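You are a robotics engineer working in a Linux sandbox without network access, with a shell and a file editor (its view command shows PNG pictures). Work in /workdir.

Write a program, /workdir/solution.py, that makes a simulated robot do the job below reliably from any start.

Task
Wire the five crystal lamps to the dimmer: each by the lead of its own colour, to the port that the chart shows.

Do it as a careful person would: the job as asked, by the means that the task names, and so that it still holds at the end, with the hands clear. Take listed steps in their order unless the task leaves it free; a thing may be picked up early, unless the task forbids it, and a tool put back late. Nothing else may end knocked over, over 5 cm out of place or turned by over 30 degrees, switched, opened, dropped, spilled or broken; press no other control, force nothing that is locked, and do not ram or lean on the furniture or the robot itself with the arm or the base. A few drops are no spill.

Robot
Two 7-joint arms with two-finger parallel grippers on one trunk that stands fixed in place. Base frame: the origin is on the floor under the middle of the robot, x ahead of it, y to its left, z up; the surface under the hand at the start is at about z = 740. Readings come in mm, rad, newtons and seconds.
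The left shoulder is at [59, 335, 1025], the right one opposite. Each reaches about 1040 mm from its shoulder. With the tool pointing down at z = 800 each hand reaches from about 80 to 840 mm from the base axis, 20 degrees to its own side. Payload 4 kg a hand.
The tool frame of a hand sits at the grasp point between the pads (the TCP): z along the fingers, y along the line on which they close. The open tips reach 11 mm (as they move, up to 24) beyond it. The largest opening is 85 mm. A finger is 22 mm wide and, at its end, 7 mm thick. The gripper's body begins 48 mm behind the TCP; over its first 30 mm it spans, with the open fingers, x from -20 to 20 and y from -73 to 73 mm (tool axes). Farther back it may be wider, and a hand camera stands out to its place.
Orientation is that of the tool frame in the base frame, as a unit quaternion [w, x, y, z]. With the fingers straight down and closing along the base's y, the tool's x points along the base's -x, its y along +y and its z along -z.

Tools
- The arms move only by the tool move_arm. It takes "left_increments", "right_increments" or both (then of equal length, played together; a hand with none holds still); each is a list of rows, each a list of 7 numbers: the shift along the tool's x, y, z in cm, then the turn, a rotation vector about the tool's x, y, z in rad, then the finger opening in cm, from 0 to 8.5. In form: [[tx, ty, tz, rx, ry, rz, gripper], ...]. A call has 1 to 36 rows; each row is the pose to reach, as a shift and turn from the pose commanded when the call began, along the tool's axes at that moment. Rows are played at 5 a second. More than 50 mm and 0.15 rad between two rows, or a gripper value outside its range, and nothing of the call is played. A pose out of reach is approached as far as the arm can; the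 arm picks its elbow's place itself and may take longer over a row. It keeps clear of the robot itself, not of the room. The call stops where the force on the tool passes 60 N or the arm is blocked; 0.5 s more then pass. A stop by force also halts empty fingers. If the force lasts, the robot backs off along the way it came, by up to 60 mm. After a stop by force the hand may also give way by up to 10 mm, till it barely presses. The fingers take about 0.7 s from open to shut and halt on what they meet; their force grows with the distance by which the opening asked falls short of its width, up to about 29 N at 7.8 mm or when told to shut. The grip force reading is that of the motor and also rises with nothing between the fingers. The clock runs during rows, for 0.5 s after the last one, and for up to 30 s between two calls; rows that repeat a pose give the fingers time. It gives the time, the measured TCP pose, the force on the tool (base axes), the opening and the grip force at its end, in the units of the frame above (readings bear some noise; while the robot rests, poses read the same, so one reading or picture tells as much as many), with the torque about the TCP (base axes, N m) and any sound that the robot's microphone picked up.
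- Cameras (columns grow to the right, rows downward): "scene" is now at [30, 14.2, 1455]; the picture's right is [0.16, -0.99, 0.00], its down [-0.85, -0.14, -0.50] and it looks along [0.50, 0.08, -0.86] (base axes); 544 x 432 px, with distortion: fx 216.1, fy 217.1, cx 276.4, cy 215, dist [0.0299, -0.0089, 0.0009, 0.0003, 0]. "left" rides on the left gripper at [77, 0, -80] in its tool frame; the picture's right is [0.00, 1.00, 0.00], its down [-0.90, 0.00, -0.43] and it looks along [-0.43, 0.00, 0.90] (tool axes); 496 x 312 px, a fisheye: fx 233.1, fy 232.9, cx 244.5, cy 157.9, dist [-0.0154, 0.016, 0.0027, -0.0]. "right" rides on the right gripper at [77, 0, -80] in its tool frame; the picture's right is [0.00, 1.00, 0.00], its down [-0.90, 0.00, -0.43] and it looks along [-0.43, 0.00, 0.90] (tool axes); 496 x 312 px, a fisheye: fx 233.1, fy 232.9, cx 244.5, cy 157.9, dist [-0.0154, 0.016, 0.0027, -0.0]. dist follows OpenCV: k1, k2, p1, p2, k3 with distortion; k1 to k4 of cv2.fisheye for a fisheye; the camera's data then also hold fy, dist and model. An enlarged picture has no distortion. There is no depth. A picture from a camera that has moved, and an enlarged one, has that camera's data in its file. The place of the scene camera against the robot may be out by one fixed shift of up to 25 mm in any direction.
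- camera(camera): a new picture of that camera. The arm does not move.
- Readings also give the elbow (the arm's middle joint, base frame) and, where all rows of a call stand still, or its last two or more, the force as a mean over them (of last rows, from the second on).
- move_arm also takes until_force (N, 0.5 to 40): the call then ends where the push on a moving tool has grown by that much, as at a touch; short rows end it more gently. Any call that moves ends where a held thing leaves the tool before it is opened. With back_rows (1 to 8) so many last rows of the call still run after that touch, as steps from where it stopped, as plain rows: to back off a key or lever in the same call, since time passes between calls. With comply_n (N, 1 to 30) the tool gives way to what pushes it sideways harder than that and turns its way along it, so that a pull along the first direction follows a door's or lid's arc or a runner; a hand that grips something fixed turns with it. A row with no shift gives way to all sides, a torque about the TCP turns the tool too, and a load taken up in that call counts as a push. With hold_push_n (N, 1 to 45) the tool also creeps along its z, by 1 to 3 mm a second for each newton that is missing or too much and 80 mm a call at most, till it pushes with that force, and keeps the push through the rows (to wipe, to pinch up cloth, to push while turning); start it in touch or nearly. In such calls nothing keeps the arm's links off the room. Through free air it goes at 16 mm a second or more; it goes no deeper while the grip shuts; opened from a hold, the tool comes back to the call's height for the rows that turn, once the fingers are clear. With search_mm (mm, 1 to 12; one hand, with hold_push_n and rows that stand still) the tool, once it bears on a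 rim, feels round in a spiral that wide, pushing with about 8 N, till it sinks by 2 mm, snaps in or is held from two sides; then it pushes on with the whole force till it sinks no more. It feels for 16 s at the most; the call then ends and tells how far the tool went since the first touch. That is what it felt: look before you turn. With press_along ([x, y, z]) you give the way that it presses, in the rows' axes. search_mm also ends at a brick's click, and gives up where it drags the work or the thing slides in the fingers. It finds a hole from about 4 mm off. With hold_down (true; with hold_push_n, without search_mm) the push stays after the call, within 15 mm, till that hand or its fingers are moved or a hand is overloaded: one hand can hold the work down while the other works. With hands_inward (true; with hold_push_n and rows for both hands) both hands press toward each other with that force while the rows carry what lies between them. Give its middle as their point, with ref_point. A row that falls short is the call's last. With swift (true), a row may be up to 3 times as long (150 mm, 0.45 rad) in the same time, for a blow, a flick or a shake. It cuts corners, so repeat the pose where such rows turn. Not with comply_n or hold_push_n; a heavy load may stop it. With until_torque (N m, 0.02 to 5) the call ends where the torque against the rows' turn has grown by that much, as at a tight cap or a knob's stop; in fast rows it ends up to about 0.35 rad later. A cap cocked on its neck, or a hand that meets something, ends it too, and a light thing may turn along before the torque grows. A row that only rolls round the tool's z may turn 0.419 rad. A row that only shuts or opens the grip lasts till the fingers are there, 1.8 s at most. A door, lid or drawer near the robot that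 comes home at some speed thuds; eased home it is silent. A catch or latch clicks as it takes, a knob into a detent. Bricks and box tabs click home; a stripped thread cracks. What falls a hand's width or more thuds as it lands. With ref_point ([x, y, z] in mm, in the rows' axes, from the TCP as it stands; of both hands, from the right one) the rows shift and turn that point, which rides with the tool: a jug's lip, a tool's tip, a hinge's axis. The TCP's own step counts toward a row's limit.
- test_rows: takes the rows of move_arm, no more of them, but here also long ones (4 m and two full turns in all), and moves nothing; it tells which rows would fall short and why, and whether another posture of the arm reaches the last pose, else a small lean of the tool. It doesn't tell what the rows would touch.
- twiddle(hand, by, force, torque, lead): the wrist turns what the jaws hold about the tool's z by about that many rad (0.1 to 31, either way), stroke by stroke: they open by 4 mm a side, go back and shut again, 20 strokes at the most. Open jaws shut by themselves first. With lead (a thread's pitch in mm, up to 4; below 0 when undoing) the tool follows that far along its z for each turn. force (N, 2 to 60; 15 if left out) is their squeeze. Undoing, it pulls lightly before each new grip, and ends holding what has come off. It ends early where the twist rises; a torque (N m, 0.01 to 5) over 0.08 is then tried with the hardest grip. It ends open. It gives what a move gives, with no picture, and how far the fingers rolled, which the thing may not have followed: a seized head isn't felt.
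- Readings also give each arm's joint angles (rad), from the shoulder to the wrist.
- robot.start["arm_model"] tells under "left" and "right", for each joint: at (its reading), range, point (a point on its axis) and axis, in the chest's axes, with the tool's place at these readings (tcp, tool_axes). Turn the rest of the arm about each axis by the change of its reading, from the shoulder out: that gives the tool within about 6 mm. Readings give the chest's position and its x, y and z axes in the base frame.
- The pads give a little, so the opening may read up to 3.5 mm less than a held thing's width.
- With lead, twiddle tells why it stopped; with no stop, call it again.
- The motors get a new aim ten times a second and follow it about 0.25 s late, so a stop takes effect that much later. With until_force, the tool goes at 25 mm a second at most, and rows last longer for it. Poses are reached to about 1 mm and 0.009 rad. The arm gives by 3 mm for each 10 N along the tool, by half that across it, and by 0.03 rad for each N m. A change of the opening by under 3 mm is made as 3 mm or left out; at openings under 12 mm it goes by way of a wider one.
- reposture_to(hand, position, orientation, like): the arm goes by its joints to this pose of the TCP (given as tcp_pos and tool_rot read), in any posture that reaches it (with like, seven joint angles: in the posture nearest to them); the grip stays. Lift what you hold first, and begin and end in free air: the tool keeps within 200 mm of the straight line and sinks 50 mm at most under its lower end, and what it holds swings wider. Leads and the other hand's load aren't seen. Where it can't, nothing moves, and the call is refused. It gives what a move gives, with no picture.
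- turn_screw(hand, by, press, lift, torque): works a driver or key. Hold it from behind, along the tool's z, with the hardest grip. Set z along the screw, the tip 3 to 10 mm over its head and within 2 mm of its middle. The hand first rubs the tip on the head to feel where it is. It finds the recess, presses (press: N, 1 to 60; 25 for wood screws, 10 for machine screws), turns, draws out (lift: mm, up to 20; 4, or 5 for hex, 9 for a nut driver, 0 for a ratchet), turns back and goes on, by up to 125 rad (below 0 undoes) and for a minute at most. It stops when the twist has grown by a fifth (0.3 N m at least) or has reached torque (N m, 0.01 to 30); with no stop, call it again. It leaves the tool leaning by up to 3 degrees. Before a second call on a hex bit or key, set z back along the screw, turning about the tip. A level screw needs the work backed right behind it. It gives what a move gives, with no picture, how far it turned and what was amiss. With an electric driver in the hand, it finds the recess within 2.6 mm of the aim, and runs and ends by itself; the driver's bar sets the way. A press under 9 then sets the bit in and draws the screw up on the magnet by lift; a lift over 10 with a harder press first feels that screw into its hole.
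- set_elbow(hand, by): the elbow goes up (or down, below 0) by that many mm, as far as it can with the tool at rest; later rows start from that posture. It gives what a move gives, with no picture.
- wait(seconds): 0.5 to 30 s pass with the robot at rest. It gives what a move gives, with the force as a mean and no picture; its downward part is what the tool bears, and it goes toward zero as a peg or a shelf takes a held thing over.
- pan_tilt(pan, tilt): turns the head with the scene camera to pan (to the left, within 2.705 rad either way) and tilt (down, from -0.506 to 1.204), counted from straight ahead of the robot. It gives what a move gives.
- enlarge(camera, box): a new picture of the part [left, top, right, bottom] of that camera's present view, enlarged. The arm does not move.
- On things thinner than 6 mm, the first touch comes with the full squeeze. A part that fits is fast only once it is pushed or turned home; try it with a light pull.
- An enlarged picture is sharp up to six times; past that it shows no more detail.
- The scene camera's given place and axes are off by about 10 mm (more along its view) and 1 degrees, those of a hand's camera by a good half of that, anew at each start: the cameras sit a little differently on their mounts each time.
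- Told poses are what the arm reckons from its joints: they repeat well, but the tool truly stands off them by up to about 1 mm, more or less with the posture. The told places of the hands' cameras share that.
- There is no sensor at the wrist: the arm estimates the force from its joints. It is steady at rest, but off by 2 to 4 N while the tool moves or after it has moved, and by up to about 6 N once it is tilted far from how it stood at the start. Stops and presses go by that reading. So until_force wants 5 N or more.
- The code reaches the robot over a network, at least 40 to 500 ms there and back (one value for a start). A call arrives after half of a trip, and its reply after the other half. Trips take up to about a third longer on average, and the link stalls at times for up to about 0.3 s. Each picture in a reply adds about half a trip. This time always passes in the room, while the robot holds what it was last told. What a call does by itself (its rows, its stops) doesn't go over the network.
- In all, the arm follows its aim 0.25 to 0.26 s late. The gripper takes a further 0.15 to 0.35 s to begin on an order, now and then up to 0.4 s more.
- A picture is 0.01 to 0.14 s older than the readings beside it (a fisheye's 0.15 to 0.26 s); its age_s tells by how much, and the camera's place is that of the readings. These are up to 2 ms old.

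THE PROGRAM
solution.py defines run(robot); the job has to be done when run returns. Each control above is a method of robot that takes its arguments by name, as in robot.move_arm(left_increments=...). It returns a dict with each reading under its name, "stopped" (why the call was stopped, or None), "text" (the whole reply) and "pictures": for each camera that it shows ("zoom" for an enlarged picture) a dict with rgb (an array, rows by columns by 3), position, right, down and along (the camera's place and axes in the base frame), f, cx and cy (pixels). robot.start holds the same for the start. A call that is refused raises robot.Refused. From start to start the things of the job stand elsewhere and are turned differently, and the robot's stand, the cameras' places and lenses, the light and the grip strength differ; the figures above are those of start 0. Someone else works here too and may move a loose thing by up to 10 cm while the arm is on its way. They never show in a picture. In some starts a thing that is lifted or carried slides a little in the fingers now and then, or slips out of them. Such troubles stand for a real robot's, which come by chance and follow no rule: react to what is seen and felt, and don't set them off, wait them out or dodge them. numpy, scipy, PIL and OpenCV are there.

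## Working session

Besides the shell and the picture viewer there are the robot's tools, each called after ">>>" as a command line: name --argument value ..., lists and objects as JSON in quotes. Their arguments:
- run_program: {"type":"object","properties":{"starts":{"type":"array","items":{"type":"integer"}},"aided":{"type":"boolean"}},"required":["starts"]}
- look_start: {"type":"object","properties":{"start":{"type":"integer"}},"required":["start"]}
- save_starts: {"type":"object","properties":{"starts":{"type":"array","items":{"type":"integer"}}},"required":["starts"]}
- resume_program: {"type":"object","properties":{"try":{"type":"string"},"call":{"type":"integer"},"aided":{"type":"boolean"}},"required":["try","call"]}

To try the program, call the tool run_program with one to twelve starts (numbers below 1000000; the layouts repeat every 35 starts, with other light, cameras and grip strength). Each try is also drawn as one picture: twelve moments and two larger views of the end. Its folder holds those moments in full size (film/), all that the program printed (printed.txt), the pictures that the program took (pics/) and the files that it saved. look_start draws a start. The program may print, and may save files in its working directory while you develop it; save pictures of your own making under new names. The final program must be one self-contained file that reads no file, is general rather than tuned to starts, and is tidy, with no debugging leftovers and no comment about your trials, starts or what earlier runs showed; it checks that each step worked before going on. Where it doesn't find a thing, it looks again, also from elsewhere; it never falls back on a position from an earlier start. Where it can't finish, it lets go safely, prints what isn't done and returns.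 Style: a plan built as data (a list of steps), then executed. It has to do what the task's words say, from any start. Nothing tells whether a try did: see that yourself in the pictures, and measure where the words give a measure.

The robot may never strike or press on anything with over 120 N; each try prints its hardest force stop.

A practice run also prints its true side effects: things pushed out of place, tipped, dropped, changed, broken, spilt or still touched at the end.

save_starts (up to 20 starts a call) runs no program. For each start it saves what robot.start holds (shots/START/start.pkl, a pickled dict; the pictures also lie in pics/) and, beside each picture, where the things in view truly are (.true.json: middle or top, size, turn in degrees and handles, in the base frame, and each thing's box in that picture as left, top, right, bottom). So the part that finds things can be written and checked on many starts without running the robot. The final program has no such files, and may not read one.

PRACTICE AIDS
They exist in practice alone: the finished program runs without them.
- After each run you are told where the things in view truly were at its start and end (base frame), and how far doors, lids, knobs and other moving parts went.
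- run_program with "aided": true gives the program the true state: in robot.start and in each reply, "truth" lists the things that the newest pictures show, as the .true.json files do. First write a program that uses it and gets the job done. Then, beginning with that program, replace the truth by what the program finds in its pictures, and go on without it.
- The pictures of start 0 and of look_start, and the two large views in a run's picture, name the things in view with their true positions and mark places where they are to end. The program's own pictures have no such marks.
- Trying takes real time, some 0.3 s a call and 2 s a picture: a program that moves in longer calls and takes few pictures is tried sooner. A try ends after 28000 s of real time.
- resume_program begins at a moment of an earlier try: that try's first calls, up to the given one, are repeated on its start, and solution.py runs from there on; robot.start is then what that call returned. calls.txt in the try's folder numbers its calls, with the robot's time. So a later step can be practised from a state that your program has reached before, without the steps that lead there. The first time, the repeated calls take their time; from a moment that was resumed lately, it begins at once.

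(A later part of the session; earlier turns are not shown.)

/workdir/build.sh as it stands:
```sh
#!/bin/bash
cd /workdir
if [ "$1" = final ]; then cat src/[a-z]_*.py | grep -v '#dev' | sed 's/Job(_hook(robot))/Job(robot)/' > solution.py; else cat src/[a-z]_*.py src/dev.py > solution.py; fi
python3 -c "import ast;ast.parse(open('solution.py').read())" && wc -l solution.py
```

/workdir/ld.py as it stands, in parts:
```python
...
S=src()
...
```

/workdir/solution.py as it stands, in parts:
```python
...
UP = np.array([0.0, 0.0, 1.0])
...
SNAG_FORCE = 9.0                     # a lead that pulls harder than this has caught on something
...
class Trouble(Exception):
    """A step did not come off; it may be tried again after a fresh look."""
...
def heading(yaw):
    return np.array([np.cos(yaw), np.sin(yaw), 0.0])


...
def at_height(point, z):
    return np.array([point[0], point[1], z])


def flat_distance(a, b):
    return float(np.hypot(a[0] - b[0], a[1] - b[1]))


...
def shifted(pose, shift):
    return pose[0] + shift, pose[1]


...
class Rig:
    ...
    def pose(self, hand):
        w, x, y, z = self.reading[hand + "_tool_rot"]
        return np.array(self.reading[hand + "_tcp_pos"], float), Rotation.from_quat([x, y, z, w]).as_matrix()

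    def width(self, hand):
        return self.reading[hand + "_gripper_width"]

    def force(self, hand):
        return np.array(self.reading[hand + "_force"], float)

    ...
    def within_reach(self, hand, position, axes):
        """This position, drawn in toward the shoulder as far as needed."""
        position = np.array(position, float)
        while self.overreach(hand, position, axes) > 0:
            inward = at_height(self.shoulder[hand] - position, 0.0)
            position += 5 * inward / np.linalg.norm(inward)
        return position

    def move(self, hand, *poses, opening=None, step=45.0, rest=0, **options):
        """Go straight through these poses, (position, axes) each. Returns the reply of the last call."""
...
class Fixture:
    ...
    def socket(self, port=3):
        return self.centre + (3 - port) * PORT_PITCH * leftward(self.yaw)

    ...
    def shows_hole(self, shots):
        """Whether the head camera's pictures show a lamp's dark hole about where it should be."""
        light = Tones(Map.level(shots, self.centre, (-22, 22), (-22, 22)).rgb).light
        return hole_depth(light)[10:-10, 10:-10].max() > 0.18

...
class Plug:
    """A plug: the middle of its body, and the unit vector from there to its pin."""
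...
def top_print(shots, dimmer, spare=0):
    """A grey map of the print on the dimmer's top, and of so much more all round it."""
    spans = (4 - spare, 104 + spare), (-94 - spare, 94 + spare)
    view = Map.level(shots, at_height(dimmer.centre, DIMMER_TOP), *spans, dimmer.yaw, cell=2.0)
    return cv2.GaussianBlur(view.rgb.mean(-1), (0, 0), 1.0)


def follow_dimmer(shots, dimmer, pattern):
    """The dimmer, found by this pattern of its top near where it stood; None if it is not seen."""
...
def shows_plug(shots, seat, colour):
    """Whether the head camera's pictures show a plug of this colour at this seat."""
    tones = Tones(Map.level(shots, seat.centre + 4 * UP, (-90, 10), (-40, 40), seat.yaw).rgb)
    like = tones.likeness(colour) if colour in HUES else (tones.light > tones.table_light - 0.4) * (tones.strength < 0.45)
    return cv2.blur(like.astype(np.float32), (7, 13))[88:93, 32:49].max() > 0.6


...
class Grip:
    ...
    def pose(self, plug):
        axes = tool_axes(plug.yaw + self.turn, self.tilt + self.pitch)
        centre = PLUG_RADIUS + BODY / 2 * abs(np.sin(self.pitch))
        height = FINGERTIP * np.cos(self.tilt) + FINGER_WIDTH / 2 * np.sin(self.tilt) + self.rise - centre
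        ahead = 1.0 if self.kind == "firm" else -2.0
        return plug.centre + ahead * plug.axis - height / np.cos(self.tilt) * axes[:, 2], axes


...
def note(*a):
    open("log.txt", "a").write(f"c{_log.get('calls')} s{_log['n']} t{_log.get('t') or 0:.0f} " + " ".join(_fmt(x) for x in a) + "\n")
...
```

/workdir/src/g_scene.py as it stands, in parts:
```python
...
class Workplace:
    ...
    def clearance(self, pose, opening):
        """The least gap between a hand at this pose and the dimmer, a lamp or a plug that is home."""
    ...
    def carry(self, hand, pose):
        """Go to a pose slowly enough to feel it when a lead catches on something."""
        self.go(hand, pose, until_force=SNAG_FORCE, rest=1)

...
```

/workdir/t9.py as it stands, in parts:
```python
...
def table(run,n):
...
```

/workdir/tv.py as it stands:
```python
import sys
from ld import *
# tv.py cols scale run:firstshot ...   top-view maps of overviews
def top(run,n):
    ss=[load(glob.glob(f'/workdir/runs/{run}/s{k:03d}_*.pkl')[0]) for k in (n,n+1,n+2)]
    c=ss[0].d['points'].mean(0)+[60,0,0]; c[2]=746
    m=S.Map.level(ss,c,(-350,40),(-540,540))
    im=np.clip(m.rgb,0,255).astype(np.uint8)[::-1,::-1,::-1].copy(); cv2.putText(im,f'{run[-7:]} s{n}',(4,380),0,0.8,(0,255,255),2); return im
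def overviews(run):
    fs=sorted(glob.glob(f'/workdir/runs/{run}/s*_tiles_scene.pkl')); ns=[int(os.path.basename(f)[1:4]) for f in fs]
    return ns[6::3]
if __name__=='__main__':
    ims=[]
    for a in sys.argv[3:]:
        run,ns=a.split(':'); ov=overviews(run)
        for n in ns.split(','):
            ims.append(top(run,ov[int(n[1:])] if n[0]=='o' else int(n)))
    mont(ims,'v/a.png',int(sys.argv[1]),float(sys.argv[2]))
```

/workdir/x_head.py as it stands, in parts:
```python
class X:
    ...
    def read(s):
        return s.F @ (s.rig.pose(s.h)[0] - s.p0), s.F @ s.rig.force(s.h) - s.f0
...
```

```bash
        axis = heading(fixture.yaw)
        return Plug(fixture.socket(end.port or 3) - (SEATED + back) * axis, axis)

    def clearance(self, pose, opening):
        """The least gap between a hand at this pose and the dimmer, a lamp or a plug that is home."""
        half = opening / 2
        balls = np.array([(0, s * (half + y), z, r) for s in (1, -1) for y, z, r in ((2, 12, 11), (9, -15, 14))]
                         + [(0, s * (0.4 * half + 30), -45, 22) for s in (1, -1)]
                         + [(0, 0, -85, 42), (0, 0, -130, 46), (0, 0, -190, 52), (0, 0, -260, 58), (77, 0, -90, 28)])
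        points = pose[0] + balls[:, :3] @ pose[1].T
        gaps = [fixture.distance(points) for fixture in self.fixtures]
        gaps += [np.linalg.norm(points - self.seat(end, back).centre, axis=1) - PLUG_RADIUS
                 for end in self.ends if end.done for back in (-5, 10, 22)]
        return min([(gap - balls[:, 3]).min() for gap in gaps], default=100.0)

    def can_take(self, grip, plug, heights=(0.0, HOVER)):
        """Whether the arm reaches this grip's pose and so far above it, with its wrist in range and the hand clear."""
        poses = [shifted(grip.pose(plug), height * UP) for height in heights]
        return all(self.rig.overreach(grip.hand, *pose) <= 0 and self.rig.twist_room(grip.hand, *pose) > 0
                   and self.clearance(pose, grip.opening) > 1 for pose in poses)

    def go(self, hand, pose, opening=None, **options):
        """Travel to a pose, on a way that bends toward the robot where things are near."""
        start, width = self.rig.aim[hand], max(self.rig.width(hand), opening or 0)
        needed = min(15, self.clearance(start, width) - 1, self.clearance(pose, width) - 1)
        for backs in sorted(product((0, 30, 60, 100, 150, 200), repeat=2), key=sum):
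            way = [shifted(p, [-back, 0, 0]) for p, back in zip((start, pose), backs) if back] + [pose]
            if all(self.clearance(p, width) > needed for p in between(start, way, 15)):
                break
        self.rig.travel(hand, *way, opening=opening, **options)

    def carry(self, hand, pose):
        """Go to a pose slowly enough to feel it when a lead catches on something."""
        self.go(hand, pose, until_force=SNAG_FORCE, rest=1)

    def rise(self, hand):
        """Lift an empty hand out of the leads' reach. If a cord has caught on it, go back down and sidestep."""
        rig, (start, axes) = self.rig, self.rig.aim[hand]
        for step in ([0, 0, 0], [-45, 0, 0], [0, 45, 0], [0, -45, 0], [-90, 0, 0]):
            low = rig.within_reach(hand, at_height(start + step, max(start[2], 825.0)), axes)
            if any(step) and self.clearance((low, axes), 30) < 3:
                continue
            try:
                self.go(hand, (low, axes), until_force=SNAG_FORCE + 2) if any(step) or start[2] < 820 else None
                self.go(hand, (rig.within_reach(hand, at_height(low - [40, 0, 0], 1000.0), axes), axes), until_force=SNAG_FORCE + 2)
                return
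            except Trouble as trouble:
                note("  RISE", trouble, rig.pose(hand)[0], rig.force(hand))  #dev
                rig.move(hand, (at_height(rig.aim[hand][0], max(start[2], rig.aim[hand][0][2] - 80)), axes), until_force=20)
        raise Trouble(f"a cord has caught on the {hand} hand")

    def park(self, *hands):
        for hand in hands or HANDS:
            pose = np.array([380.0, 480.0 * SIDE[hand], 1030.0]), tool_axes(0.75 * SIDE[hand])
            if self.pattern is not None and self.rig.aim[hand][0][2] < 980:
                self.rise(hand)
            if np.linalg.norm(self.rig.aim[hand][0] - pose[0]) > 5:
                self.go(hand, pose, opening=30.0)

    # -- looking with the head

    def tiles(self, along, height=0.0):
        """Three enlarged pictures that together show a strip of the table, the middle one first."""
        self.park()
        x, y, _ = self.dimmer.centre if self.dimmer else (680.0, 0.0, 0.0)
        return [self.rig.look("scene", block(np.array([x, y + aside, TABLE]), 0, along, (-210, 210), (0, height)))
                for aside in (0, 400, -400)]

    def row_tiles(self):
        return self.tiles((-210, 260), 120.0)

    def survey(self):
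        """Find the dimmer and the lamps."""
        for pan, tilt in ((0, 0.95), (0.12, 0.85), (-0.12, 1.05), (0, 0.75)):
            self.park()
            self.rig.turn_head(pan, tilt)
            shots = self.row_tiles()
            rough = find_dimmer(shots)
            if rough is None:
                continue
            self.dimmer = refine_dimmer(shots, rough)
            self.lamps = find_lamps(shots, self.dimmer)
            note("survey", self.dimmer, self.lamps)  #dev
            if len(self.lamps) == len(COLOURS):
                return
        raise Trouble("the dimmer and the five lamps were not all found")

    def study_chart(self):
        """Read from the chart which port each lead belongs in."""
        for width, top in ((300, 400), (450, 480), (220, 360)):
            centre = at_height(self.dimmer.centre, TABLE) + [170, 0, 0]
            chart = read_chart(self.rig.look("scene", block(centre, 0, (-100, 100), (-width, width), (30, top))))
            if chart:
                self.ends = [End(colour, port) for colour in COLOURS for port in (chart[colour], None)]
                return
        raise Trouble("the chart could not be read")

    def track(self, shots):
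        """Take note of a dimmer or a lamp that has been moved, and of plugs that have come out."""
        seen = follow_dimmer(shots, self.dimmer, self.pattern)
        if seen is None:
            raise Trouble("the dimmer was not found again")
        if flat_distance(seen.centre, self.dimmer.centre) > 7 or abs(seen.yaw - self.dimmer.yaw) > 0.12:
            note("MOVED dimmer", self.dimmer, seen)  #dev
            self.dimmer = seen
        for end in self.ends:
            plugged = end.done and shows_plug(shots, self.seat(end), end.colour)
            if not end.port and not (plugged and end.colour in HUES):
                plugged = not self.lamps[end.colour].shows_hole(shots)
                if plugged and not (end.done and end.colour == "white"):
                    seen = find_lamps(shots, self.dimmer, [end.colour]).get(end.colour)
                    note("MOVED?", end.colour, self.lamps[end.colour], seen)  #dev
                    if seen and flat_distance(seen.centre, self.lamps[end.colour].centre) < 160:
                        self.lamps[end.colour], plugged = seen, False
            if end.done and not plugged:
                note("UNDONE", str(end))  #dev
                end.done = False
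                self.rig.heard.discard("pop")

    def overview(self):
        shots = self.tiles((-360, 240))
        self.track(shots)
        return Table(shots, self.dimmer, self.fixtures)

    # -- looking with a hand

    def viewpoint(self, hand, fixture, yaw, tilt, roll, distance):
        """A pose from which the hand's camera sees this fixture's face, turned, tilted and rolled so."""
        axes = tool_axes(fixture.yaw + yaw, tilt, roll)
        eye = fixture.centre - distance * axes @ [-0.37, 0, 0.93]
        position = self.rig.within_reach(hand, eye - axes @ self.rig.mount[hand][0], axes)
        while self.clearance((position, axes), 30) < 20:
            position += [-5, 0, 5]
        return position, axes

    def measure_socket(self, hand, fixture, port=3):
        """Place this fixture by one of its sockets, as the hand's camera sees it. Returns whether it did."""
        socket, half = fixture.socket(port), 100 if fixture.is_dimmer else 60
        shot = self.rig.look(hand, block(fixture.centre, fixture.yaw, (-25, 25), (-half, half), (-30, 40)))
        marks = shot.hit(socket_marks(shot, fixture), SOCKET_Z)
        holes = [hole for hole in marks if flat_distance(hole, socket) < (15 if fixture.is_dimmer else 40)]
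        if len(holes) != 1:
            note("  NOHOLE", fixture, marks)  #dev
            return False
        offset, face = (3 - port) * PORT_PITCH, ()
        if fixture.is_dimmer:
            free = [end.port for end in self.ends if end.port and not end.done]
            steps = (marks - holes[0]) @ fixture.frame[:2].T
            if any(abs(ahead) < 15 and round(port - left / PORT_PITCH) not in free for ahead, left in steps):
                note("  WRONGROW", steps)  #dev
                return False
            face = (max(-50, -92 - offset), min(50, 92 - offset)), 36
        yaw = face_heading([shot], holes[0], fixture.yaw + np.arange(-0.24, 0.24, 0.006), *face)
        note("  hole", port, fixture.frame @ (holes[0] - socket), np.degrees([fixture.yaw, yaw]), truth(shot, "dimmer" if fixture.is_dimmer else "lamp"))  #dev
        fixture.centre, fixture.yaw = holes[0] - offset * leftward(yaw), yaw
        return True

    # -- calibration

    def calibrate(self, hand):
        """Find how the hand's camera truly sits, from its fingers and several views of the dimmer's rings."""
        rig, sightings, seam, misfit = self.rig, [], None, np.inf
        views = [(0, 0.45, 0, 300), (0, 0.3, 0, 175), (0.6, 0.3, 0, 190), (0, 0.3, 0.4, 195), (0, 0.7, 0, 185),
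                 (0, 0.3, -0.4, 195), (-0.6, 0.3, 0, 190), (0, 0.1, 0, 195)]
        for view in views:
            pose = self.viewpoint(hand, self.dimmer, *view)
            if rig.twist_room(hand, *pose) < -0.1:
                continue
            self.go(hand, pose, opening=0.0, rest=1)
            if seam is None:
                rig.move(hand, rest=2)
                tcp, tool = rig.pose(hand)
                shot = rig.look(hand, tcp + np.array(list(product([11], (-25, 25), (-15, 25)))) @ tool.T)
                seam = shot, (tcp, tool), finger_seam(shot, (tcp, tool))
            spare = 18 if sightings else 70
            shot = rig.look(hand, block(self.dimmer.centre, self.dimmer.yaw, (-spare, spare), (-80 - spare, 80 + spare)))
            marks = socket_marks(shot, self.dimmer)
            dimmer = self.dimmer if sightings else dimmer_from_row(shot, marks)
            if dimmer is None:
                continue
            sightings += [(shot, port, pixel) for port, pixel in match_ports(shot, marks, dimmer, 16)]
            rig.fix[hand], dimmer, misfit = fit_hand_camera(sightings, dimmer, seam)
            for lamp in self.lamps.values():
                lamp.centre = lamp.centre + dimmer.centre - self.dimmer.centre
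            self.dimmer = dimmer
        note("cal", hand, len(sightings), misfit, rig.fix[hand], self.dimmer)  #dev
        self.park(hand)
        if len(sightings) < 20 or misfit > 0.6:
            raise Trouble(f"the {hand} camera could not be calibrated")

    def align_head(self):
        """Correct the head camera's pose, so that it sees the ports and the outer lamps where the hands do."""
        measured = []
        for hand in HANDS:
            colour = max(self.lamps, key=lambda colour: SIDE[hand] * self.lamps[colour].centre[1])
            lamp = self.lamps[colour]
            self.go(hand, self.viewpoint(hand, lamp, -lamp.yaw, 0.45, 0, 200), opening=0.0, rest=1)
            if self.measure_socket(hand, lamp):
                measured.append(colour)
            self.park(hand)
        shots = self.row_tiles()
        rough = find_dimmer(shots)
        if rough is None:
            raise Trouble("the dimmer was not found again")
        seen = refine_dimmer(shots, rough)
        lamps = find_lamps(shots, seen)
        pairs = [(seen.socket(port), self.dimmer.socket(port)) for port in PORTS]
        pairs += 2 * [(lamps[colour].centre, self.lamps[colour].centre) for colour in measured if colour in lamps]
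        sighted, true = np.swapaxes(pairs, 0, 1)
        self.rig.fix["scene"] = fit_head_camera(shots[0], shots[0].project(sighted), true)
        lamps = find_lamps([shot.correct(self.rig.fix["scene"]) for shot in shots], self.dimmer)
        self.lamps.update({colour: lamp for colour, lamp in lamps.items() if colour not in measured})
        self.pattern = top_print(shots, self.dimmer)
        note("head", self.rig.fix["scene"], self.lamps)  #dev
E
cat > src/h_job.py <<'E'


# ---------------------------------------------------------------------------------- the job

class Job(Workplace):
    """Wiring the leads. Each move of a plug begins with a fresh look at the whole table."""

    def __init__(self, robot):
        super().__init__(robot)
        self.failures = []

    def strikes(self, what, place):
        """How often this has failed at about this place."""
        return sum(what == failed and flat_distance(place.centre, point) < 20 for failed, point in self.failures)

    @contextmanager
    def attempt(self, what, place):
        try:
            yield
        except Trouble:
            self.failures.append((what, place.centre.copy()))
            raise

    def seats(self, colour):
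        return [self.seat(end) for end in self.ends if end.colour == colour and end.done]

    def open_ends(self, *colours):
        return [end for end in self.ends if end.colour in colours and not end.done]

    # -- choosing

    def order(self):
        """The colours in an order in which few leads are drawn from under others or laid over loose plugs."""
        table = self.overview()
        lying = {colour: [plug.centre[1] for plug in table.plugs(colour, [])] for colour in COLOURS}
        covered = {colour: table.crossings(colour) for colour in COLOURS}

        def harm(first, later):
            sockets = [self.seat(end).centre[1] for end in self.open_ends(first)]
            passed = sum(min(span) < y < max(span) for y in lying[later] for span in (sockets, sockets + lying[first]))
            return passed + 6 * (covered[first][later] > covered[later][first])

        harms = {pair: harm(*pair) for pair in permutations(COLOURS, 2)}
        return min(permutations(COLOURS), key=lambda order: sum(harms[pair] for pair in combinations(order, 2)))

    def next_move(self, plugs, ends):
        """Which plug goes to which socket now: so that the lead is not crossed over itself, nor its other plug dragged."""
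        def cost(move):
            plug, end = move
            target = self.seat(end)
            total = 100 * sum(self.strikes(hand, target) for hand in HANDS)
            total += 150 * sum(self.strikes(what, plug) for what in ("look", "firm", "light", "pull"))
            for other, rest in product(plugs, ends):
                if other is not plug and rest is not end:
                    side = np.clip((plug.centre[1] - other.centre[1]) / 40, -1, 1)
                    total += 400 * max(0, -side * np.sign(target.centre[1] - self.seat(rest).centre[1]))
                    total += np.clip(5 * (35 - side * (target.centre[1] - other.centre[1])), 0, 400)
                    total += 0.4 * flat_distance(target.centre, other.centre)
            return total

        return min(product(plugs, ends), key=cost)

    def pushers(self, end):
        """The grips, as upright as can be, with which a plug can be pushed into this end's socket."""
        able = []
        for hand, tilt in product(HANDS, TILTS):
            pose = Grip(hand, tilt).pose(self.seat(end, -12))
            if self.rig.overreach(hand, *pose) <= 0 and self.rig.twist_room(hand, *pose) > -0.2:
                able.append(Grip(hand, tilt))
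        least = min([grip.tilt for grip in able], default=0.0)
        return [grip for grip in able if grip.tilt <= max(least, TILTS[1])]

    def serves(self, grip, end):
        return grip.forward and Grip(grip.hand, grip.tilt, grip.kind) in self.pushers(end)

    def approach(self, plug, end, hands=HANDS):
        """The best grip with which one of these hands gets at this plug, if any does."""
        ways, seat = [], self.seat(end)
        for hand, tilt, turn in product(hands, TILTS, (0, 0.2, -0.2, 0.4, -0.4, np.pi)):
            grip = Grip(hand, tilt, "firm", turn)
            if self.can_take(grip, plug):
                strain = max(0, 80 + self.rig.overreach(hand, *grip.pose(seat))) + 120 * self.strikes(hand, seat)
                ways.append(((min(strain, 400) if self.serves(grip, end) else 500) + 900 * tilt + 150 * abs(turn), grip))
        return min(ways, key=lambda way: way[0], default=(0, None))[1]

    def choose_grip(self, plug, near, grip):
        """The firm grip if nothing is in its way, or a light one above cords that lie beside the plug, or None."""
        options = [(near.in_the_way(plug, grip.opening / 2 + 8) + 50 * self.strikes("firm", plug), grip),
                   (14 + 3 * near.in_the_way(plug, 6) + 50 * self.strikes("light", plug), replace(grip, kind="light", rise=4.5)),
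                   (70 + 100 * self.strikes("pull", plug), None)]
        note("  options", [cost for cost, _ in options])  #dev
        return min(options, key=lambda option: option[0])[1]

    # -- picking up

    def hover(self, colour, place, grip):
        """Look at a place on a lead from just above it. Returns the picture and the surroundings."""
        self.go(grip.hand, shifted(grip.pose(place), HOVER * UP), opening=grip.opening, rest=1)
        shot = self.rig.look(grip.hand, block(place.centre, place.yaw, (-70, 55), (-58, 58)))
        return shot, Surroundings(shot, colour, place, self.fixtures)

    def examine(self, colour, plug, grip):
        """Returns how this plug truly lies, and its surroundings."""
        shot, near = self.hover(colour, plug, grip)
        found = [(score - flat_distance(seen.centre, plug.centre) / 60, seen) for score, seen in spot_plugs(near.view, near.like)]
        if not found:
            raise Trouble(f"the {colour} plug is not where it was seen")
        seen = max(found, key=lambda option: option[0])[1]
        seen, filled = fit_plug(shot, Tones(shot.rgb, shot.scale(plug.centre)).likeness(colour), seen)
        note("examine", colour, grip, "head", plug, "fine", seen, filled, truth(shot, colour, seen))  #dev
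        if filled < 0.65:
            raise Trouble(f"the {colour} plug could not be made out")
        return seen, near

    def holds(self, grip):
        """Whether the opening is that of one plug, or of one cord, between the pads."""
        low, high = (1.2, 4.8) if grip.kind == "cord" else (12.3, 14.8)
        return self.rig.opening[grip.hand] == 0 and low < self.rig.width(grip.hand) < high

    def check_hold(self, colour, grip, plug):
        """See that the plug sits between the fingers as expected, with no other cord on it. Returns the picture."""
        shot = self.rig.look(grip.hand, block(plug.centre, plug.yaw, (-34, 45), (-22, 22)))
        share = strange_share(shot, colour, plug)
        note("  hold", self.rig.width(grip.hand), share, truth(shot, colour, plug))  #dev
        if not self.holds(grip) or share > 0.1:
            raise Trouble(f"the {colour} plug does not sit cleanly in the fingers")
        return shot

    def seize(self, colour, place, grip):
        """Close the fingers on a plug or a cord. Returns the grip as it was made."""
        rig, hand, pose = self.rig, grip.hand, grip.pose(place)
        rig.travel(hand, shifted(pose, 40 * UP), opening=grip.opening, until_force=15)
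        rig.move(hand, pose, step=8, rest=1, until_force=15)
        miss = place.frame @ (rig.pose(hand)[0] - pose[0])
        if miss[2] > 3:
            raise Trouble("the fingers did not get down to the table")
        rig.move(hand, opening=0.0)
        miss = place.frame @ (rig.pose(hand)[0] - pose[0])
        note("  shut", grip, rig.width(hand), rig.force(hand), miss)  #dev
        made = replace(grip, turn=0.0 if grip.forward else np.pi, rise=grip.rise + miss[2])
        try:
            if not self.holds(grip):
                raise Trouble(f"the {colour} lead was not gripped cleanly")
            if grip.kind != "cord" and grip.forward:
                lying = Plug(place.centre + miss[1] * place.frame[1], heading(place.yaw + grip.turn))
                shot = self.check_hold(colour, grip, lying)
                pitch = plug_pitch(shot, lying) if grip.kind == "firm" else 0.0
                note("  pitch", np.degrees(pitch))  #dev
                made = replace(made, pitch=pitch if abs(pitch) > 0.03 else 0.0)
        except Trouble:
            rig.move(hand, opening=grip.opening)
            raise
        return made

    def lift(self, grip, plug, near):
        """Draw a gripped plug from under what lies on its nose, and lift it."""
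        out = shifted(self.rig.aim[grip.hand], 6 * UP - near.way_out(plug) * plug.axis)
        self.rig.travel(grip.hand, shifted(self.rig.aim[grip.hand], 6 * UP), out,
                        shifted(out, (54 if grip.kind == "firm" else 18) * UP), until_force=SNAG_FORCE + 2)

    # -- laying down

    def free_spot(self, table, plug, grip, end):
        """A bare place where this grip can lay the plug, and from which a hand can take it to this end."""
        own = table.mask[end.colour] & (np.linalg.norm(table.view.points - plug.centre, axis=-1) > 110)
        room, seat, options = table.room(table.others(end.colour) | own), self.seat(end), []
        centres = at_height(self.dimmer.centre, PLUG_Z) + list(product(range(-230, -39, 12), range(-480, 481, 12), [0]))
        tether = sum(3 * np.maximum(0, np.linalg.norm(centres - home.centre, axis=1) - 0.7 * LEAD)
                     for home in self.seats(end.colour))
        for yaw in np.unique(np.round(np.r_[-0.4, 0, 0.4, wrap(plug.yaw + np.array([-1.2, -0.6, 0, 0.6, 1.2]))], 1)):
            gaps = table.view.at(room, centres[:, None] + np.outer((-40, -25, -10, 5, 20), heading(yaw))).min(1)
            costs = (14 * np.maximum(0, 34 - gaps) + 0.5 * np.linalg.norm(centres - plug.centre, axis=1) + tether
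                     + 0.25 * np.linalg.norm(centres - seat.centre, axis=1) + 50 * abs(yaw) + 30 * abs(wrap(yaw - plug.yaw)))
            costs += sum(150 * (np.linalg.norm(centres - point, axis=1) < 45) for what, point in self.failures if what == end.colour)
            options += [(cost, Plug(centre, heading(yaw))) for cost, centre in zip(costs, centres) if cost < 900]
        spots = [spot for _, spot in sorted(options, key=lambda option: option[0])]
        takers = self.pushers(end)
        for handed_on in (True, False):
            for spot in spots:
                near = [replace(spot, centre=spot.centre + [14, y, 0]) for y in (-15, 15)]
                if self.can_take(grip, spot, (0, 60)) and (not handed_on or any(
                        all(self.can_take(taker, place) for place in near) for taker in takers)):
                    return spot
        return plug

    def lay_down(self, grip, *spots):
        """Put what the hand holds down at the first of these spots that its lead lets it get to, or else where it is."""
        rig, hand, grip = self.rig, grip.hand, replace(grip, pitch=0.0)
        for pose in map(grip.pose, spots):
            far = flat_distance(rig.aim[hand][0], pose[0]) > 110 or rig.aim[hand][0][2] > 810
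            try:
                if self.holds(grip):
                    self.carry(hand, shifted(pose, (60 if far and grip.kind != "cord" else 24) * UP))
                break
            except Trouble as trouble:
                note("  lay_down", trouble, rig.force(hand))  #dev
        below = at_height(rig.aim[hand][0], pose[0][2] + 1.5), rig.aim[hand][1]
        if self.holds(grip) and self.clearance(below, grip.opening) > 0:
            rig.move(hand, below, until_force=SNAG_FORCE)
        rig.move(hand, opening=24.0)

    # -- freeing a plug

    def pulls(self, table, colour, plug):
        """Ways to draw a plug to a bare place by its cord: (cost, grip, place on the cord, where to pull that)."""
        cord = table.trail(colour, plug.centre + 14 * plug.axis)
        others, homes = table.others(colour), self.seats(colour)
        apart, room, inland = table.distance(others), table.room(others), table.room(False)
        for length in range(58, min(len(cord) - 15, 280), 12):
            tangent = cord[length - 12] - cord[length + 12]
            place = Plug(cord[length], tangent / np.linalg.norm(tangent))
            gap = table.view.at(apart, cord[length - 15:length + 16]).min()
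            grips = [Grip(hand, tilt, "cord", turn) for turn, tilt, hand in product((0, np.pi), TILTS, HANDS)]
            grips = [grip for grip in grips if self.can_take(grip, place)][:3]
            if gap < 8 or any(flat_distance(place.centre, home.centre) < 90 for home in homes):
                continue
            for turn, draw in product(np.arange(-1.5, 1.6, 0.3), range(50, 200, 20)):
                axis = heading(plug.yaw + turn)
                spot = plug.centre - draw * axis
                goal = Plug(spot - (length - 15) * axis, heading(place.yaw + np.clip(wrap(plug.yaw + turn - place.yaw), -0.6, 0.6)))
                if any(flat_distance(goal.centre, home.centre) > LEAD - length - 70 for home in homes):
                    continue
                space = table.view.at(room, spot + np.outer((-25, 0, 20), axis)).min()
                cost = (0.4 * length + 20 * max(0, 22 - gap) + 200 * self.strikes("cord", place) + 10 * max(0, 30 - space)
                        + 0.4 * draw + 30 * abs(turn) + 40 * abs(wrap(plug.yaw + turn))
                        + 120 * (table.view.at(inland, goal.centre[None])[0] < 5))
                for rank, grip in enumerate(grips):
                    yield cost + 10 * rank, grip, place, goal

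    def draw_out(self, table, colour, plug):
        """Pull a plug that can't be gripped where it lies to a bare place."""
        ways = sorted(self.pulls(table, colour, plug), key=lambda way: way[0])
        self.failures.append(("pull", plug.centre.copy()))
        cost, grip, place, goal = next((way for way in ways if self.can_take(way[1], way[3], (0, 24))), (None,) * 4)
        note("DRAW", colour, plug, cost, grip, place, goal)  #dev
        if grip is None:
            raise Trouble(f"the {colour} plug can't be got at")
        self.park(*[hand for hand in HANDS if hand != grip.hand])
        with self.attempt("cord", place):
            _, near = self.hover(colour, place, grip)
            cord = near.cord_near(place)
            note("  cord", cord, cord and near.in_the_way(cord, grip.opening / 2 + 8))  #dev
            if cord is None or near.in_the_way(cord, grip.opening / 2 + 8) > 10 or not self.can_take(grip, cord):
                raise Trouble(f"the {colour} cord does not lie free there")
            grip = self.seize(colour, cord, grip)
            self.rig.move(grip.hand, shifted(self.rig.aim[grip.hand], 18 * UP), until_force=SNAG_FORCE)
            self.lay_down(grip, goal, cord)

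    # -- plugging in

    def sight_socket(self, end, grip):
        """Measure this end's socket from above, with the plug in the hand, on a line of sight past the fingers."""
        rig, hand, fixture = self.rig, grip.hand, self.fixture(end)
        socket = fixture.socket(end.port or 3)
        side, looks = np.sign(rig.pose(hand)[0][1] - socket[1]) or 1.0, 0
        for up, aside in product((90, 110, 135, 160), (28 * side, -28 * side, 45 * side)):
            position, axes = shifted(grip.pose(self.seat(end, 34)), up * UP + aside * leftward(fixture.yaw))
            position = rig.within_reach(hand, position, axes)
            eye, target = rig.mount[hand][0], (socket - position) @ axes
            _, beside, beyond = eye + (target - eye) * eye[0] / (eye[0] - target[0])
            if looks == 3 or self.clearance((position, axes), 14) < 8 or beyond < FINGERTIP + 8 and abs(beside) < 28:
                continue
            self.carry(hand, (position, axes))
            if not self.holds(grip):
                raise Trouble(f"the {end.colour} plug has slipped out")
            note("  sight", str(end), up, aside, beside, beyond)  #dev
            if self.measure_socket(hand, fixture, end.port or 3):
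                return
            looks += 1
        raise Trouble(f"the socket for {end} is not where it was seen")

    def line_up(self, end, grip):
        """Bring the plug before its socket, and measure from there how far to the side the hole lies."""
        rig, hand, fixture = self.rig, grip.hand, self.fixture(end)
        plug = self.seat(end, 23)
        before = grip.pose(plug)
        rig.travel(hand, shifted(grip.pose(self.seat(end, 30)), 34 * UP), before, until_force=SNAG_FORCE, rest=1)
        shot = self.check_hold(end.colour, grip, replace(plug, centre=plug.centre + rig.pose(hand)[0] - before[0]))
        misses = (shot.hit(socket_marks(shot, fixture), SOCKET_Z) - fixture.socket(end.port or 3)) @ fixture.frame.T
        note("  lined", misses, rig.force(hand))  #dev
        for miss in misses:
            if np.linalg.norm(miss) < 7:
                fixture.centre = fixture.centre + miss[1] * fixture.frame[1]
                break

    def plug_in(self, end, grip):
        self.sight_socket(end, grip)
        self.line_up(end, grip)
        fixture, push = self.fixture(end), Push(self.rig, grip, self.seat(end))
        try:
            for up in (0.3, 3.0, -2.4):
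                mouth = push.enter(up)
                if mouth is not None:
                    push.press(mouth + 6.5, up, mouth + 14)
                    fixture.centre = fixture.centre + max(0.0, push.depth - mouth - 9) * fixture.frame[0]
                    break
                push.through((-12, 0, up))
        finally:
            end.done = push.snapped
            note("  RESULT", str(end), grip.hand, end.done, "depth", push.depth, "aim", float((self.rig.aim[grip.hand][0] - push.home[0]) @ push.frame[0]))  #dev
            push.ease()
            if end.done:
                self.rig.move(grip.hand, opening=22.0)
            else:
                self.rig.move(grip.hand, shifted(push.home, (push.depth - 24) * push.frame[0]), step=8)
        if not end.done:
            raise Trouble(f"{end} did not go home")

    def press_home(self, end):
        """Give a plug that sits in its socket a push. Returns whether it snapped, and so had been loose."""
        rig, seat = self.rig, self.seat(end, 6)
        grip = min(self.pushers(end), key=lambda grip: self.rig.overreach(grip.hand, *grip.pose(seat)) + 900 * grip.tilt)
        self.park(*[hand for hand in HANDS if hand != grip.hand])
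        self.go(grip.hand, shifted(grip.pose(seat), 50 * UP - 10 * seat.axis), opening=22.0)
        rig.travel(grip.hand, shifted(grip.pose(seat), 25 * UP), grip.pose(seat), until_force=SNAG_FORCE)
        push = Push(rig, grip, seat)
        try:
            rig.move(grip.hand, opening=0.0)
            if self.holds(grip):
                push.press(0.0, 0.0, 11.0, lag=10.0)
        finally:
            push.ease()
            rig.move(grip.hand, opening=22.0)
        self.rise(grip.hand)
        note("PRESSED", str(end), push.snapped)  #dev
        return push.snapped

    # -- whole leads

    def advance(self, table, colour):
        """Bring one loose plug of this lead to a socket, or to a place from which it can be taken there."""
        plugs = table.plugs(colour, self.seats(colour), lambda plug: 0.25 * self.strikes("pull", plug))
        note("loose", colour, plugs)  #dev
        if not plugs:
            raise Trouble(f"no loose {colour} plug was found")
        plug, end = self.next_move(plugs, self.open_ends(colour))
        grip = self.approach(plug, end) if self.strikes("look", plug) <= self.strikes("pull", plug) else None
        if grip:
            with self.attempt("look", plug):
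                seen, near = self.examine(colour, plug, grip)
                if abs(wrap(seen.yaw - plug.yaw)) > 0.6 and self.approach(seen, end, [grip.hand]):
                    seen, near = self.examine(colour, seen, self.approach(seen, end, [grip.hand]))
            plug, grip = seen, self.approach(seen, end, [grip.hand])
        grip = grip and self.choose_grip(plug, near, grip)
        if grip is None:
            return self.draw_out(table, colour, plug)
        with self.attempt(grip.kind, plug):
            grip = self.seize(colour, plug, grip)
        try:
            with self.attempt(grip.kind, plug):
                self.lift(grip, plug, near)
            if self.serves(grip, end):
                with self.attempt(grip.hand, self.seat(end)):
                    self.plug_in(end, grip)
        finally:
            if not end.done:
                self.failures.append((colour, plug.centre.copy()))
                spot = self.free_spot(table, plug, grip, end)
                note("  spot", spot)  #dev
                self.lay_down(grip, spot, plug)

    def connect(self, colour):
        """Plug both ends of this lead in."""
        for _ in range(9):
            try:
                if self.open_ends(colour):
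                    save_state(self, colour)  #dev
                    table = self.overview()
                    self.advance(table, colour)
            except (Trouble, self.rig.robot.Refused) as trouble:
                note("TROUBLE", trouble)  #dev
                print(f"Looking again: {trouble}")
        if self.open_ends(colour):
            raise Trouble(f"the {colour} lead is not fully plugged in")

    def inspect(self):
        """Look over all connections. After a pop with no plug seen to be out, push them until one snaps."""
        self.overview()
        if "pop" in self.rig.heard:
            any(self.press_home(end) for end in self.ends if end.done)
            self.rig.heard.discard("pop")
            self.overview()


# ---------------------------------------------------------------------------------- the plan

@dataclass
class Step:
    name: str
    action: callable
    tries: int = 1
    essential: bool = False


def preparation(job):
    return [Step("find the dimmer and the lamps", job.survey, 2, True),
            Step("read the chart", job.study_chart, 2, True),
            *[Step(f"calibrate the {hand} camera", partial(job.calibrate, hand), 3, True) for hand in HANDS],
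            Step("align the head camera", job.align_head, 3, True)]


def wiring(job):
    """All leads, then an inspection; the later rounds only mend what is still or again undone."""
    leads = [Step(f"connect the {colour} lead", partial(job.connect, colour)) for colour in job.order()]
    return 3 * (leads + [Step("inspect the connections", job.inspect, 2)])


def execute(plan, errors):
    for step in plan:
        for left in reversed(range(step.tries)):
            try:
                step.action()
                break
            except errors as trouble:
                note("STEP", step.name, trouble)  #dev
                print(f"Could not {step.name}: {trouble}")
                if step.essential and not left:
                    raise


def run(robot):
    job, errors = Job(_hook(robot)), (Trouble, robot.Refused)
    try:
        execute(preparation(job), errors)
        execute(wiring(job), errors)
    except errors as trouble:
        print(f"Giving up: {trouble}")
    execute([Step("clear the hands", job.park, 2)], errors)
    undone = [str(end) for end in job.ends if not end.done] if job.ends else ["any of the wiring"]
    print("Not done: " + "; ".join(undone) if undone else "All five lamps are wired.")
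    note("END", undone); print(_log["t"], _log["calls"])  #dev
E
python3 - <<'E'
p='/workdir/src/a_head.py'; s=open(p).read()
s=s.replace("from dataclasses import dataclass, replace\nfrom itertools import permutations, product","from contextlib import contextmanager\nfrom dataclasses import dataclass, replace\nfrom functools import partial\nfrom itertools import combinations, permutations, product")
open(p,'w').write(s)
p='/workdir/src/d_find.py'; s=open(p).read()
s=s.replace("def plugs(self, colour, seats):","def plugs(self, colour, seats, doubt=lambda plug: 0.0):").replace("sorted(found, key=lambda option: -option[0]):\n            if (all(","sorted(found, key=lambda option: doubt(option[1]) - option[0]):\n            if (all(")
open(p,'w').write(s)
p='/workdir/src/dev.py'; s=open(p).read()
s=s.replace('''f"<{v.hand[0]} t{v.tilt} y{v.turn:.1f} b{v.behind:.0f} a{v.aside:.0f} r{v.rise:.1f}>"''','''f"<{v.hand[0]}{v.tilt},{v.kind},y{v.turn:.1f}>"''')
open(p,'w').write(s)
E
./build.sh; python3 -m pyflakes solution.py 2>&1 | head
```

```text
1719 solution.py
python3.13: No module named pyflakes
```

```bash
cd /workdir; ls src; python3 - <<'E'
p='src/h_job.py'; s=open(p).read()
old=s[s.index("        for pose in map(grip.pose, spots):"):s.index("    # -- freeing a plug")]
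new='''        for pose in map(grip.pose, spots):
            far = flat_distance(rig.aim[hand][0], pose[0]) > 110 or rig.aim[hand][0][2] > 810
            try:
                if rig.width(hand) > 1:
                    self.carry(hand, shifted(pose, (60 if far and grip.kind != "cord" else 24) * UP))
                break
            except Trouble as trouble:
                note("  lay_down", trouble, rig.force(hand))  #dev
        if rig.width(hand) > 1:
            position, axes = rig.aim[hand]
            below = at_height(position, pose[0][2] + 1.5), axes
            while self.clearance(below, grip.opening) < 0:
                below = shifted(below, [-10, 0, 0])
            rig.move(hand, (at_height(below[0], position[2]), axes), below, until_force=SNAG_FORCE)
        rig.move(hand, opening=24.0)

'''
s=s.replace(old,new); open(p,'w').write(s)
p='src/g_scene.py'; s=open(p).read()
old=s[s.index("        rig, (start, axes) = self.rig, self.rig.aim[hand]\n"):s.index('        raise Trouble(f"a cord has caught')]
new='''        rig, (start, axes) = self.rig, self.rig.aim[hand]
        for step in ([0, 0, 0], [-45, 0, 0], [0, 45, 0], [0, -45, 0], [-90, 0, 0]):
            low = rig.within_reach(hand, at_height(start + step, max(start[2], 825.0)), axes), axes
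            high = rig.within_reach(hand, at_height(low[0] - [60, 0, 0], 1000.0), axes), axes
            if any(step) and self.clearance(low, 30) < 3:
                continue
            if not rig.move(hand, low, high, until_force=SNAG_FORCE + 2)["stopped"]:
                return
            note("  RISE", rig.reading["stopped"][:60], rig.pose(hand)[0], rig.force(hand))  #dev
            position = rig.aim[hand][0]
            rig.move(hand, (at_height(position, max(start[2], position[2] - 80)), axes), until_force=2 * SNAG_FORCE)
'''
s=s.replace(old,new); open(p,'w').write(s)
E
./build.sh; python3 - <<'E'
import sys; sys.path.insert(0,'/workdir')
import ast,builtins
src=open('/workdir/solution.py').read(); tree=ast.parse(src)
g={'__name__':'sol'}; import types; m=types.ModuleType('sol'); sys.modules['sol']=m; exec(compile(src,'s','exec'),m.__dict__)
import dis
def walk(co):
    for i in dis.get_instructions(co):
        if i.opname=='LOAD_GLOBAL' and i.argval not in m.__dict__ and not hasattr(builtins,i.argval): print('undefined',co.co_name,i.argval)
    for c in co.co_consts:
        if hasattr(c,'co_code'): walk(c)
walk(compile(src,'s','exec'))
from t9 import *
for run,i in (('028_start0',-1),('028_start3',-1),('028_start4',-1),('028_start7',-1),('028_start2',-1),('028_start1',-1)):
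    t0=table(run,overviews(run)[0]); t=table(run,overviews(run)[i]); pat=S.top_print(t0.shots,t0.dimmer)
    d=S.follow_dimmer(t.shots,t0.dimmer,pat); print(run,(d.centre-t0.dimmer.centre).round(1),round(d.yaw-t0.dimmer.yaw,2),
      [int(S.shows_plug(t.shots,S.Plug(d.socket(p+1)-16*S.heading(d.yaw),S.heading(d.yaw)),c)) for p,c in enumerate(S.COLOURS)],
      [int(S.shows_plug(t0.shots,S.Plug(d.socket(p+1)-16*S.heading(d.yaw),S.heading(d.yaw)),c)) for p,c in enumerate(S.COLOURS)],
      {c[:2]:(int(S.shows_plug(t.shots,S.Plug(l.centre-16*S.heading(l.yaw),S.heading(l.yaw)),c)),int(l.shows_hole(t.shots))) for c,l in t.lamps.items()})
E
```

```text
a_head.py
b_rig.py
c_maps.py
d_find.py
dev.py
e_measure.py
f_hand.py
g_scene.py
h_job.py
1721 solution.py
028_start0 [0. 0. 0.] 0.0 [1, 1, 1, 1, 1] [0, 0, 0, 0, 0] {'pu': (1, 0), 'or': (1, 0), 'bl': (1, 0), 'wh': (1, 0), 'gr': (1, 0)}
028_start3 [0. 0. 0.] 0.0 [1, 1, 1, 1, 1] [0, 0, 0, 0, 0] {'pu': (1, 0), 'or': (1, 0), 'bl': (1, 0), 'wh': (1, 1), 'gr': (1, 0)}
028_start4 [0. 0. 0.] 0.0 [1, 1, 1, 1, 1] [0, 0, 0, 0, 0] {'pu': (1, 0), 'or': (0, 1), 'bl': (1, 0), 'wh': (1, 0), 'gr': (1, 0)}
028_start7 [0. 0. 0.] 0.0 [0, 1, 1, 1, 1] [0, 0, 0, 0, 0] {'pu': (1, 0), 'or': (0, 1), 'bl': (1, 0), 'wh': (1, 1), 'gr': (1, 0)}
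028_start2 [1.9 0.5 0. ] 0.0 [1, 1, 1, 1, 1] [0, 0, 0, 0, 0] {'pu': (1, 0), 'or': (1, 0), 'bl': (1, 0), 'wh': (1, 0), 'gr': (1, 0)}
028_start1 [ 2.  -0.4  0. ] 0.0 [1, 1, 1, 1, 1] [0, 0, 0, 0, 0] {'pu': (1, 0), 'or': (1, 0), 'bl': (1, 0), 'wh': (1, 1), 'gr': (1, 0)}
```

>>> run_program --starts '[5,6]' --aided true

```text
start 5: the program ran to its end; ended at 888 s after 464 calls; force stops 0; side effects: none; picture: runs/031_start5/film.png
truly, at the start (base frame, mm): orange lead middle [424.0, 101.0, 743.0]; orange plug middle [492.0, 228.0, 747.0], turned -51.0 degrees; orange plug middle [566.0, 139.0, 747.0], turned -51.0 degrees; white lead middle [384.0, -353.0, 742.0]; white plug middle [485.0, -248.0, 747.0], turned -67.0 degrees; white plug middle [529.0, -355.0, 747.0], turned -67.0 degrees; purple lead middle [501.0, -102.0, 743.0]; purple plug middle [646.0, -97.0, 747.0], turned -111.0 degrees; purple plug middle [604.0, -205.0, 747.0], turned -111.0 degrees; blue lead middle [460.0, 463.0, 743.0]; blue plug middle [605.0, 454.0, 747.0], turned -117.0 degrees; blue plug middle [552.0, 350.0, 747.0], turned -117.0 degrees; green lead middle [430.0, 69.0, 743.0]; green plug middle [601.0, 67.0, 747.0], turned -108.0 degrees; green plug middle [498.0, -34.0, 747.0], turned -105.0 degrees; selenite lamp middle [713.0, 223.0, 840.0], turned -81.0 degrees
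truly, at the end (base frame, mm): orange lead middle [588.0, 247.0, 752.0]; orange plug middle [739.0, 384.0, 770.0], turned -99.0 degrees; orange plug middle [639.0, 71.0, 770.0], turned -91.0 degrees; white lead middle [510.0, 96.0, 752.0]; white plug middle [633.0, 211.0, 770.0], turned -80.0 degrees; white plug middle [640.0, -1.0, 770.0], turned -90.0 degrees; purple lead middle [541.0, -32.0, 750.0]; purple plug middle [639.0, 106.0, 769.0], turned -89.0 degrees; purple plug middle [683.0, -139.0, 770.0], turned -85.0 degrees; blue lead middle [525.0, -115.0, 754.0]; blue plug middle [638.0, 35.0, 770.0], turned -90.0 degrees; blue plug middle [640.0, -258.0, 770.0], turned -88.0 degrees; green lead middle [544.0, -187.0, 752.0]; green plug middle [640.0, -38.0, 770.0], turned -88.0 degrees; green plug middle [664.0, -362.0, 770.0], turned -126.0 degrees; thumb nut middle [431.0, -585.0, 756.0], turned -90.0 degrees
Looking again: the fingers did not get down to the table
Looking again: the orange plug could not be made out
All five lamps are wired.
885.7 464

start 6: the program ran to its end; ended at 1064 s after 512 calls; force stops 0; side effects: none; picture: runs/031_start6/film.png
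truly, at the start (base frame, mm): orange lead middle [391.0, 216.0, 744.0]; orange plug middle [529.0, 182.0, 747.0], turned -131.0 degrees; orange plug middle [459.0, 82.0, 747.0], turned -128.0 degrees; white lead middle [318.0, -305.0, 742.0]; white plug middle [426.0, -207.0, 747.0], turned -72.0 degrees; white plug middle [462.0, -317.0, 747.0], turned -72.0 degrees; purple lead middle [423.0, -176.0, 743.0]; purple plug middle [564.0, -141.0, 747.0], turned -99.0 degrees; purple plug middle [545.0, -255.0, 747.0], turned -99.0 degrees; blue lead middle [418.0, 278.0, 743.0]; blue plug middle [544.0, 350.0, 747.0], turned -84.0 degrees; blue plug middle [558.0, 234.0, 747.0], turned -84.0 degrees; green lead middle [420.0, 50.0, 743.0]; green plug middle [557.0, 98.0, 747.0], turned -94.0 degrees; green plug middle [549.0, -17.0, 747.0], turned -94.0 degrees; amethyst lamp middle [673.0, -193.0, 827.0], turned -86.0 degrees
truly, at the end (base frame, mm): orange lead middle [503.0, 156.0, 751.0]; orange plug middle [613.0, 315.0, 769.0], turned -73.0 degrees; orange plug middle [623.0, 16.0, 769.0], turned -91.0 degrees; white lead middle [494.0, 37.0, 751.0]; white plug middle [619.0, 145.0, 770.0], turned -81.0 degrees; white plug middle [624.0, -56.0, 769.0], turned -90.0 degrees; purple lead middle [488.0, -70.0, 752.0]; purple plug middle [625.0, 51.0, 770.0], turned -89.0 degrees; purple plug middle [593.0, -198.0, 770.0], turned -87.0 degrees; blue lead middle [534.0, -181.0, 756.0]; blue plug middle [624.0, -20.0, 770.0], turned -89.0 degrees; blue plug middle [667.0, -312.0, 770.0], turned -85.0 degrees; green lead middle [496.0, -242.0, 752.0]; green plug middle [624.0, -93.0, 770.0], turned -89.0 degrees; green plug middle [585.0, -416.0, 769.0],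 turned -104.0 degrees; end ball middle [414.0, 550.0, 758.0], turned -90.0 degrees
Looking again: the orange lead in its lamp did not go home
Looking again: the blue lead in port 3 did not go home
Looking again: the blue lead in port 3 did not go home
All five lamps are wired.
1058.8 512
```

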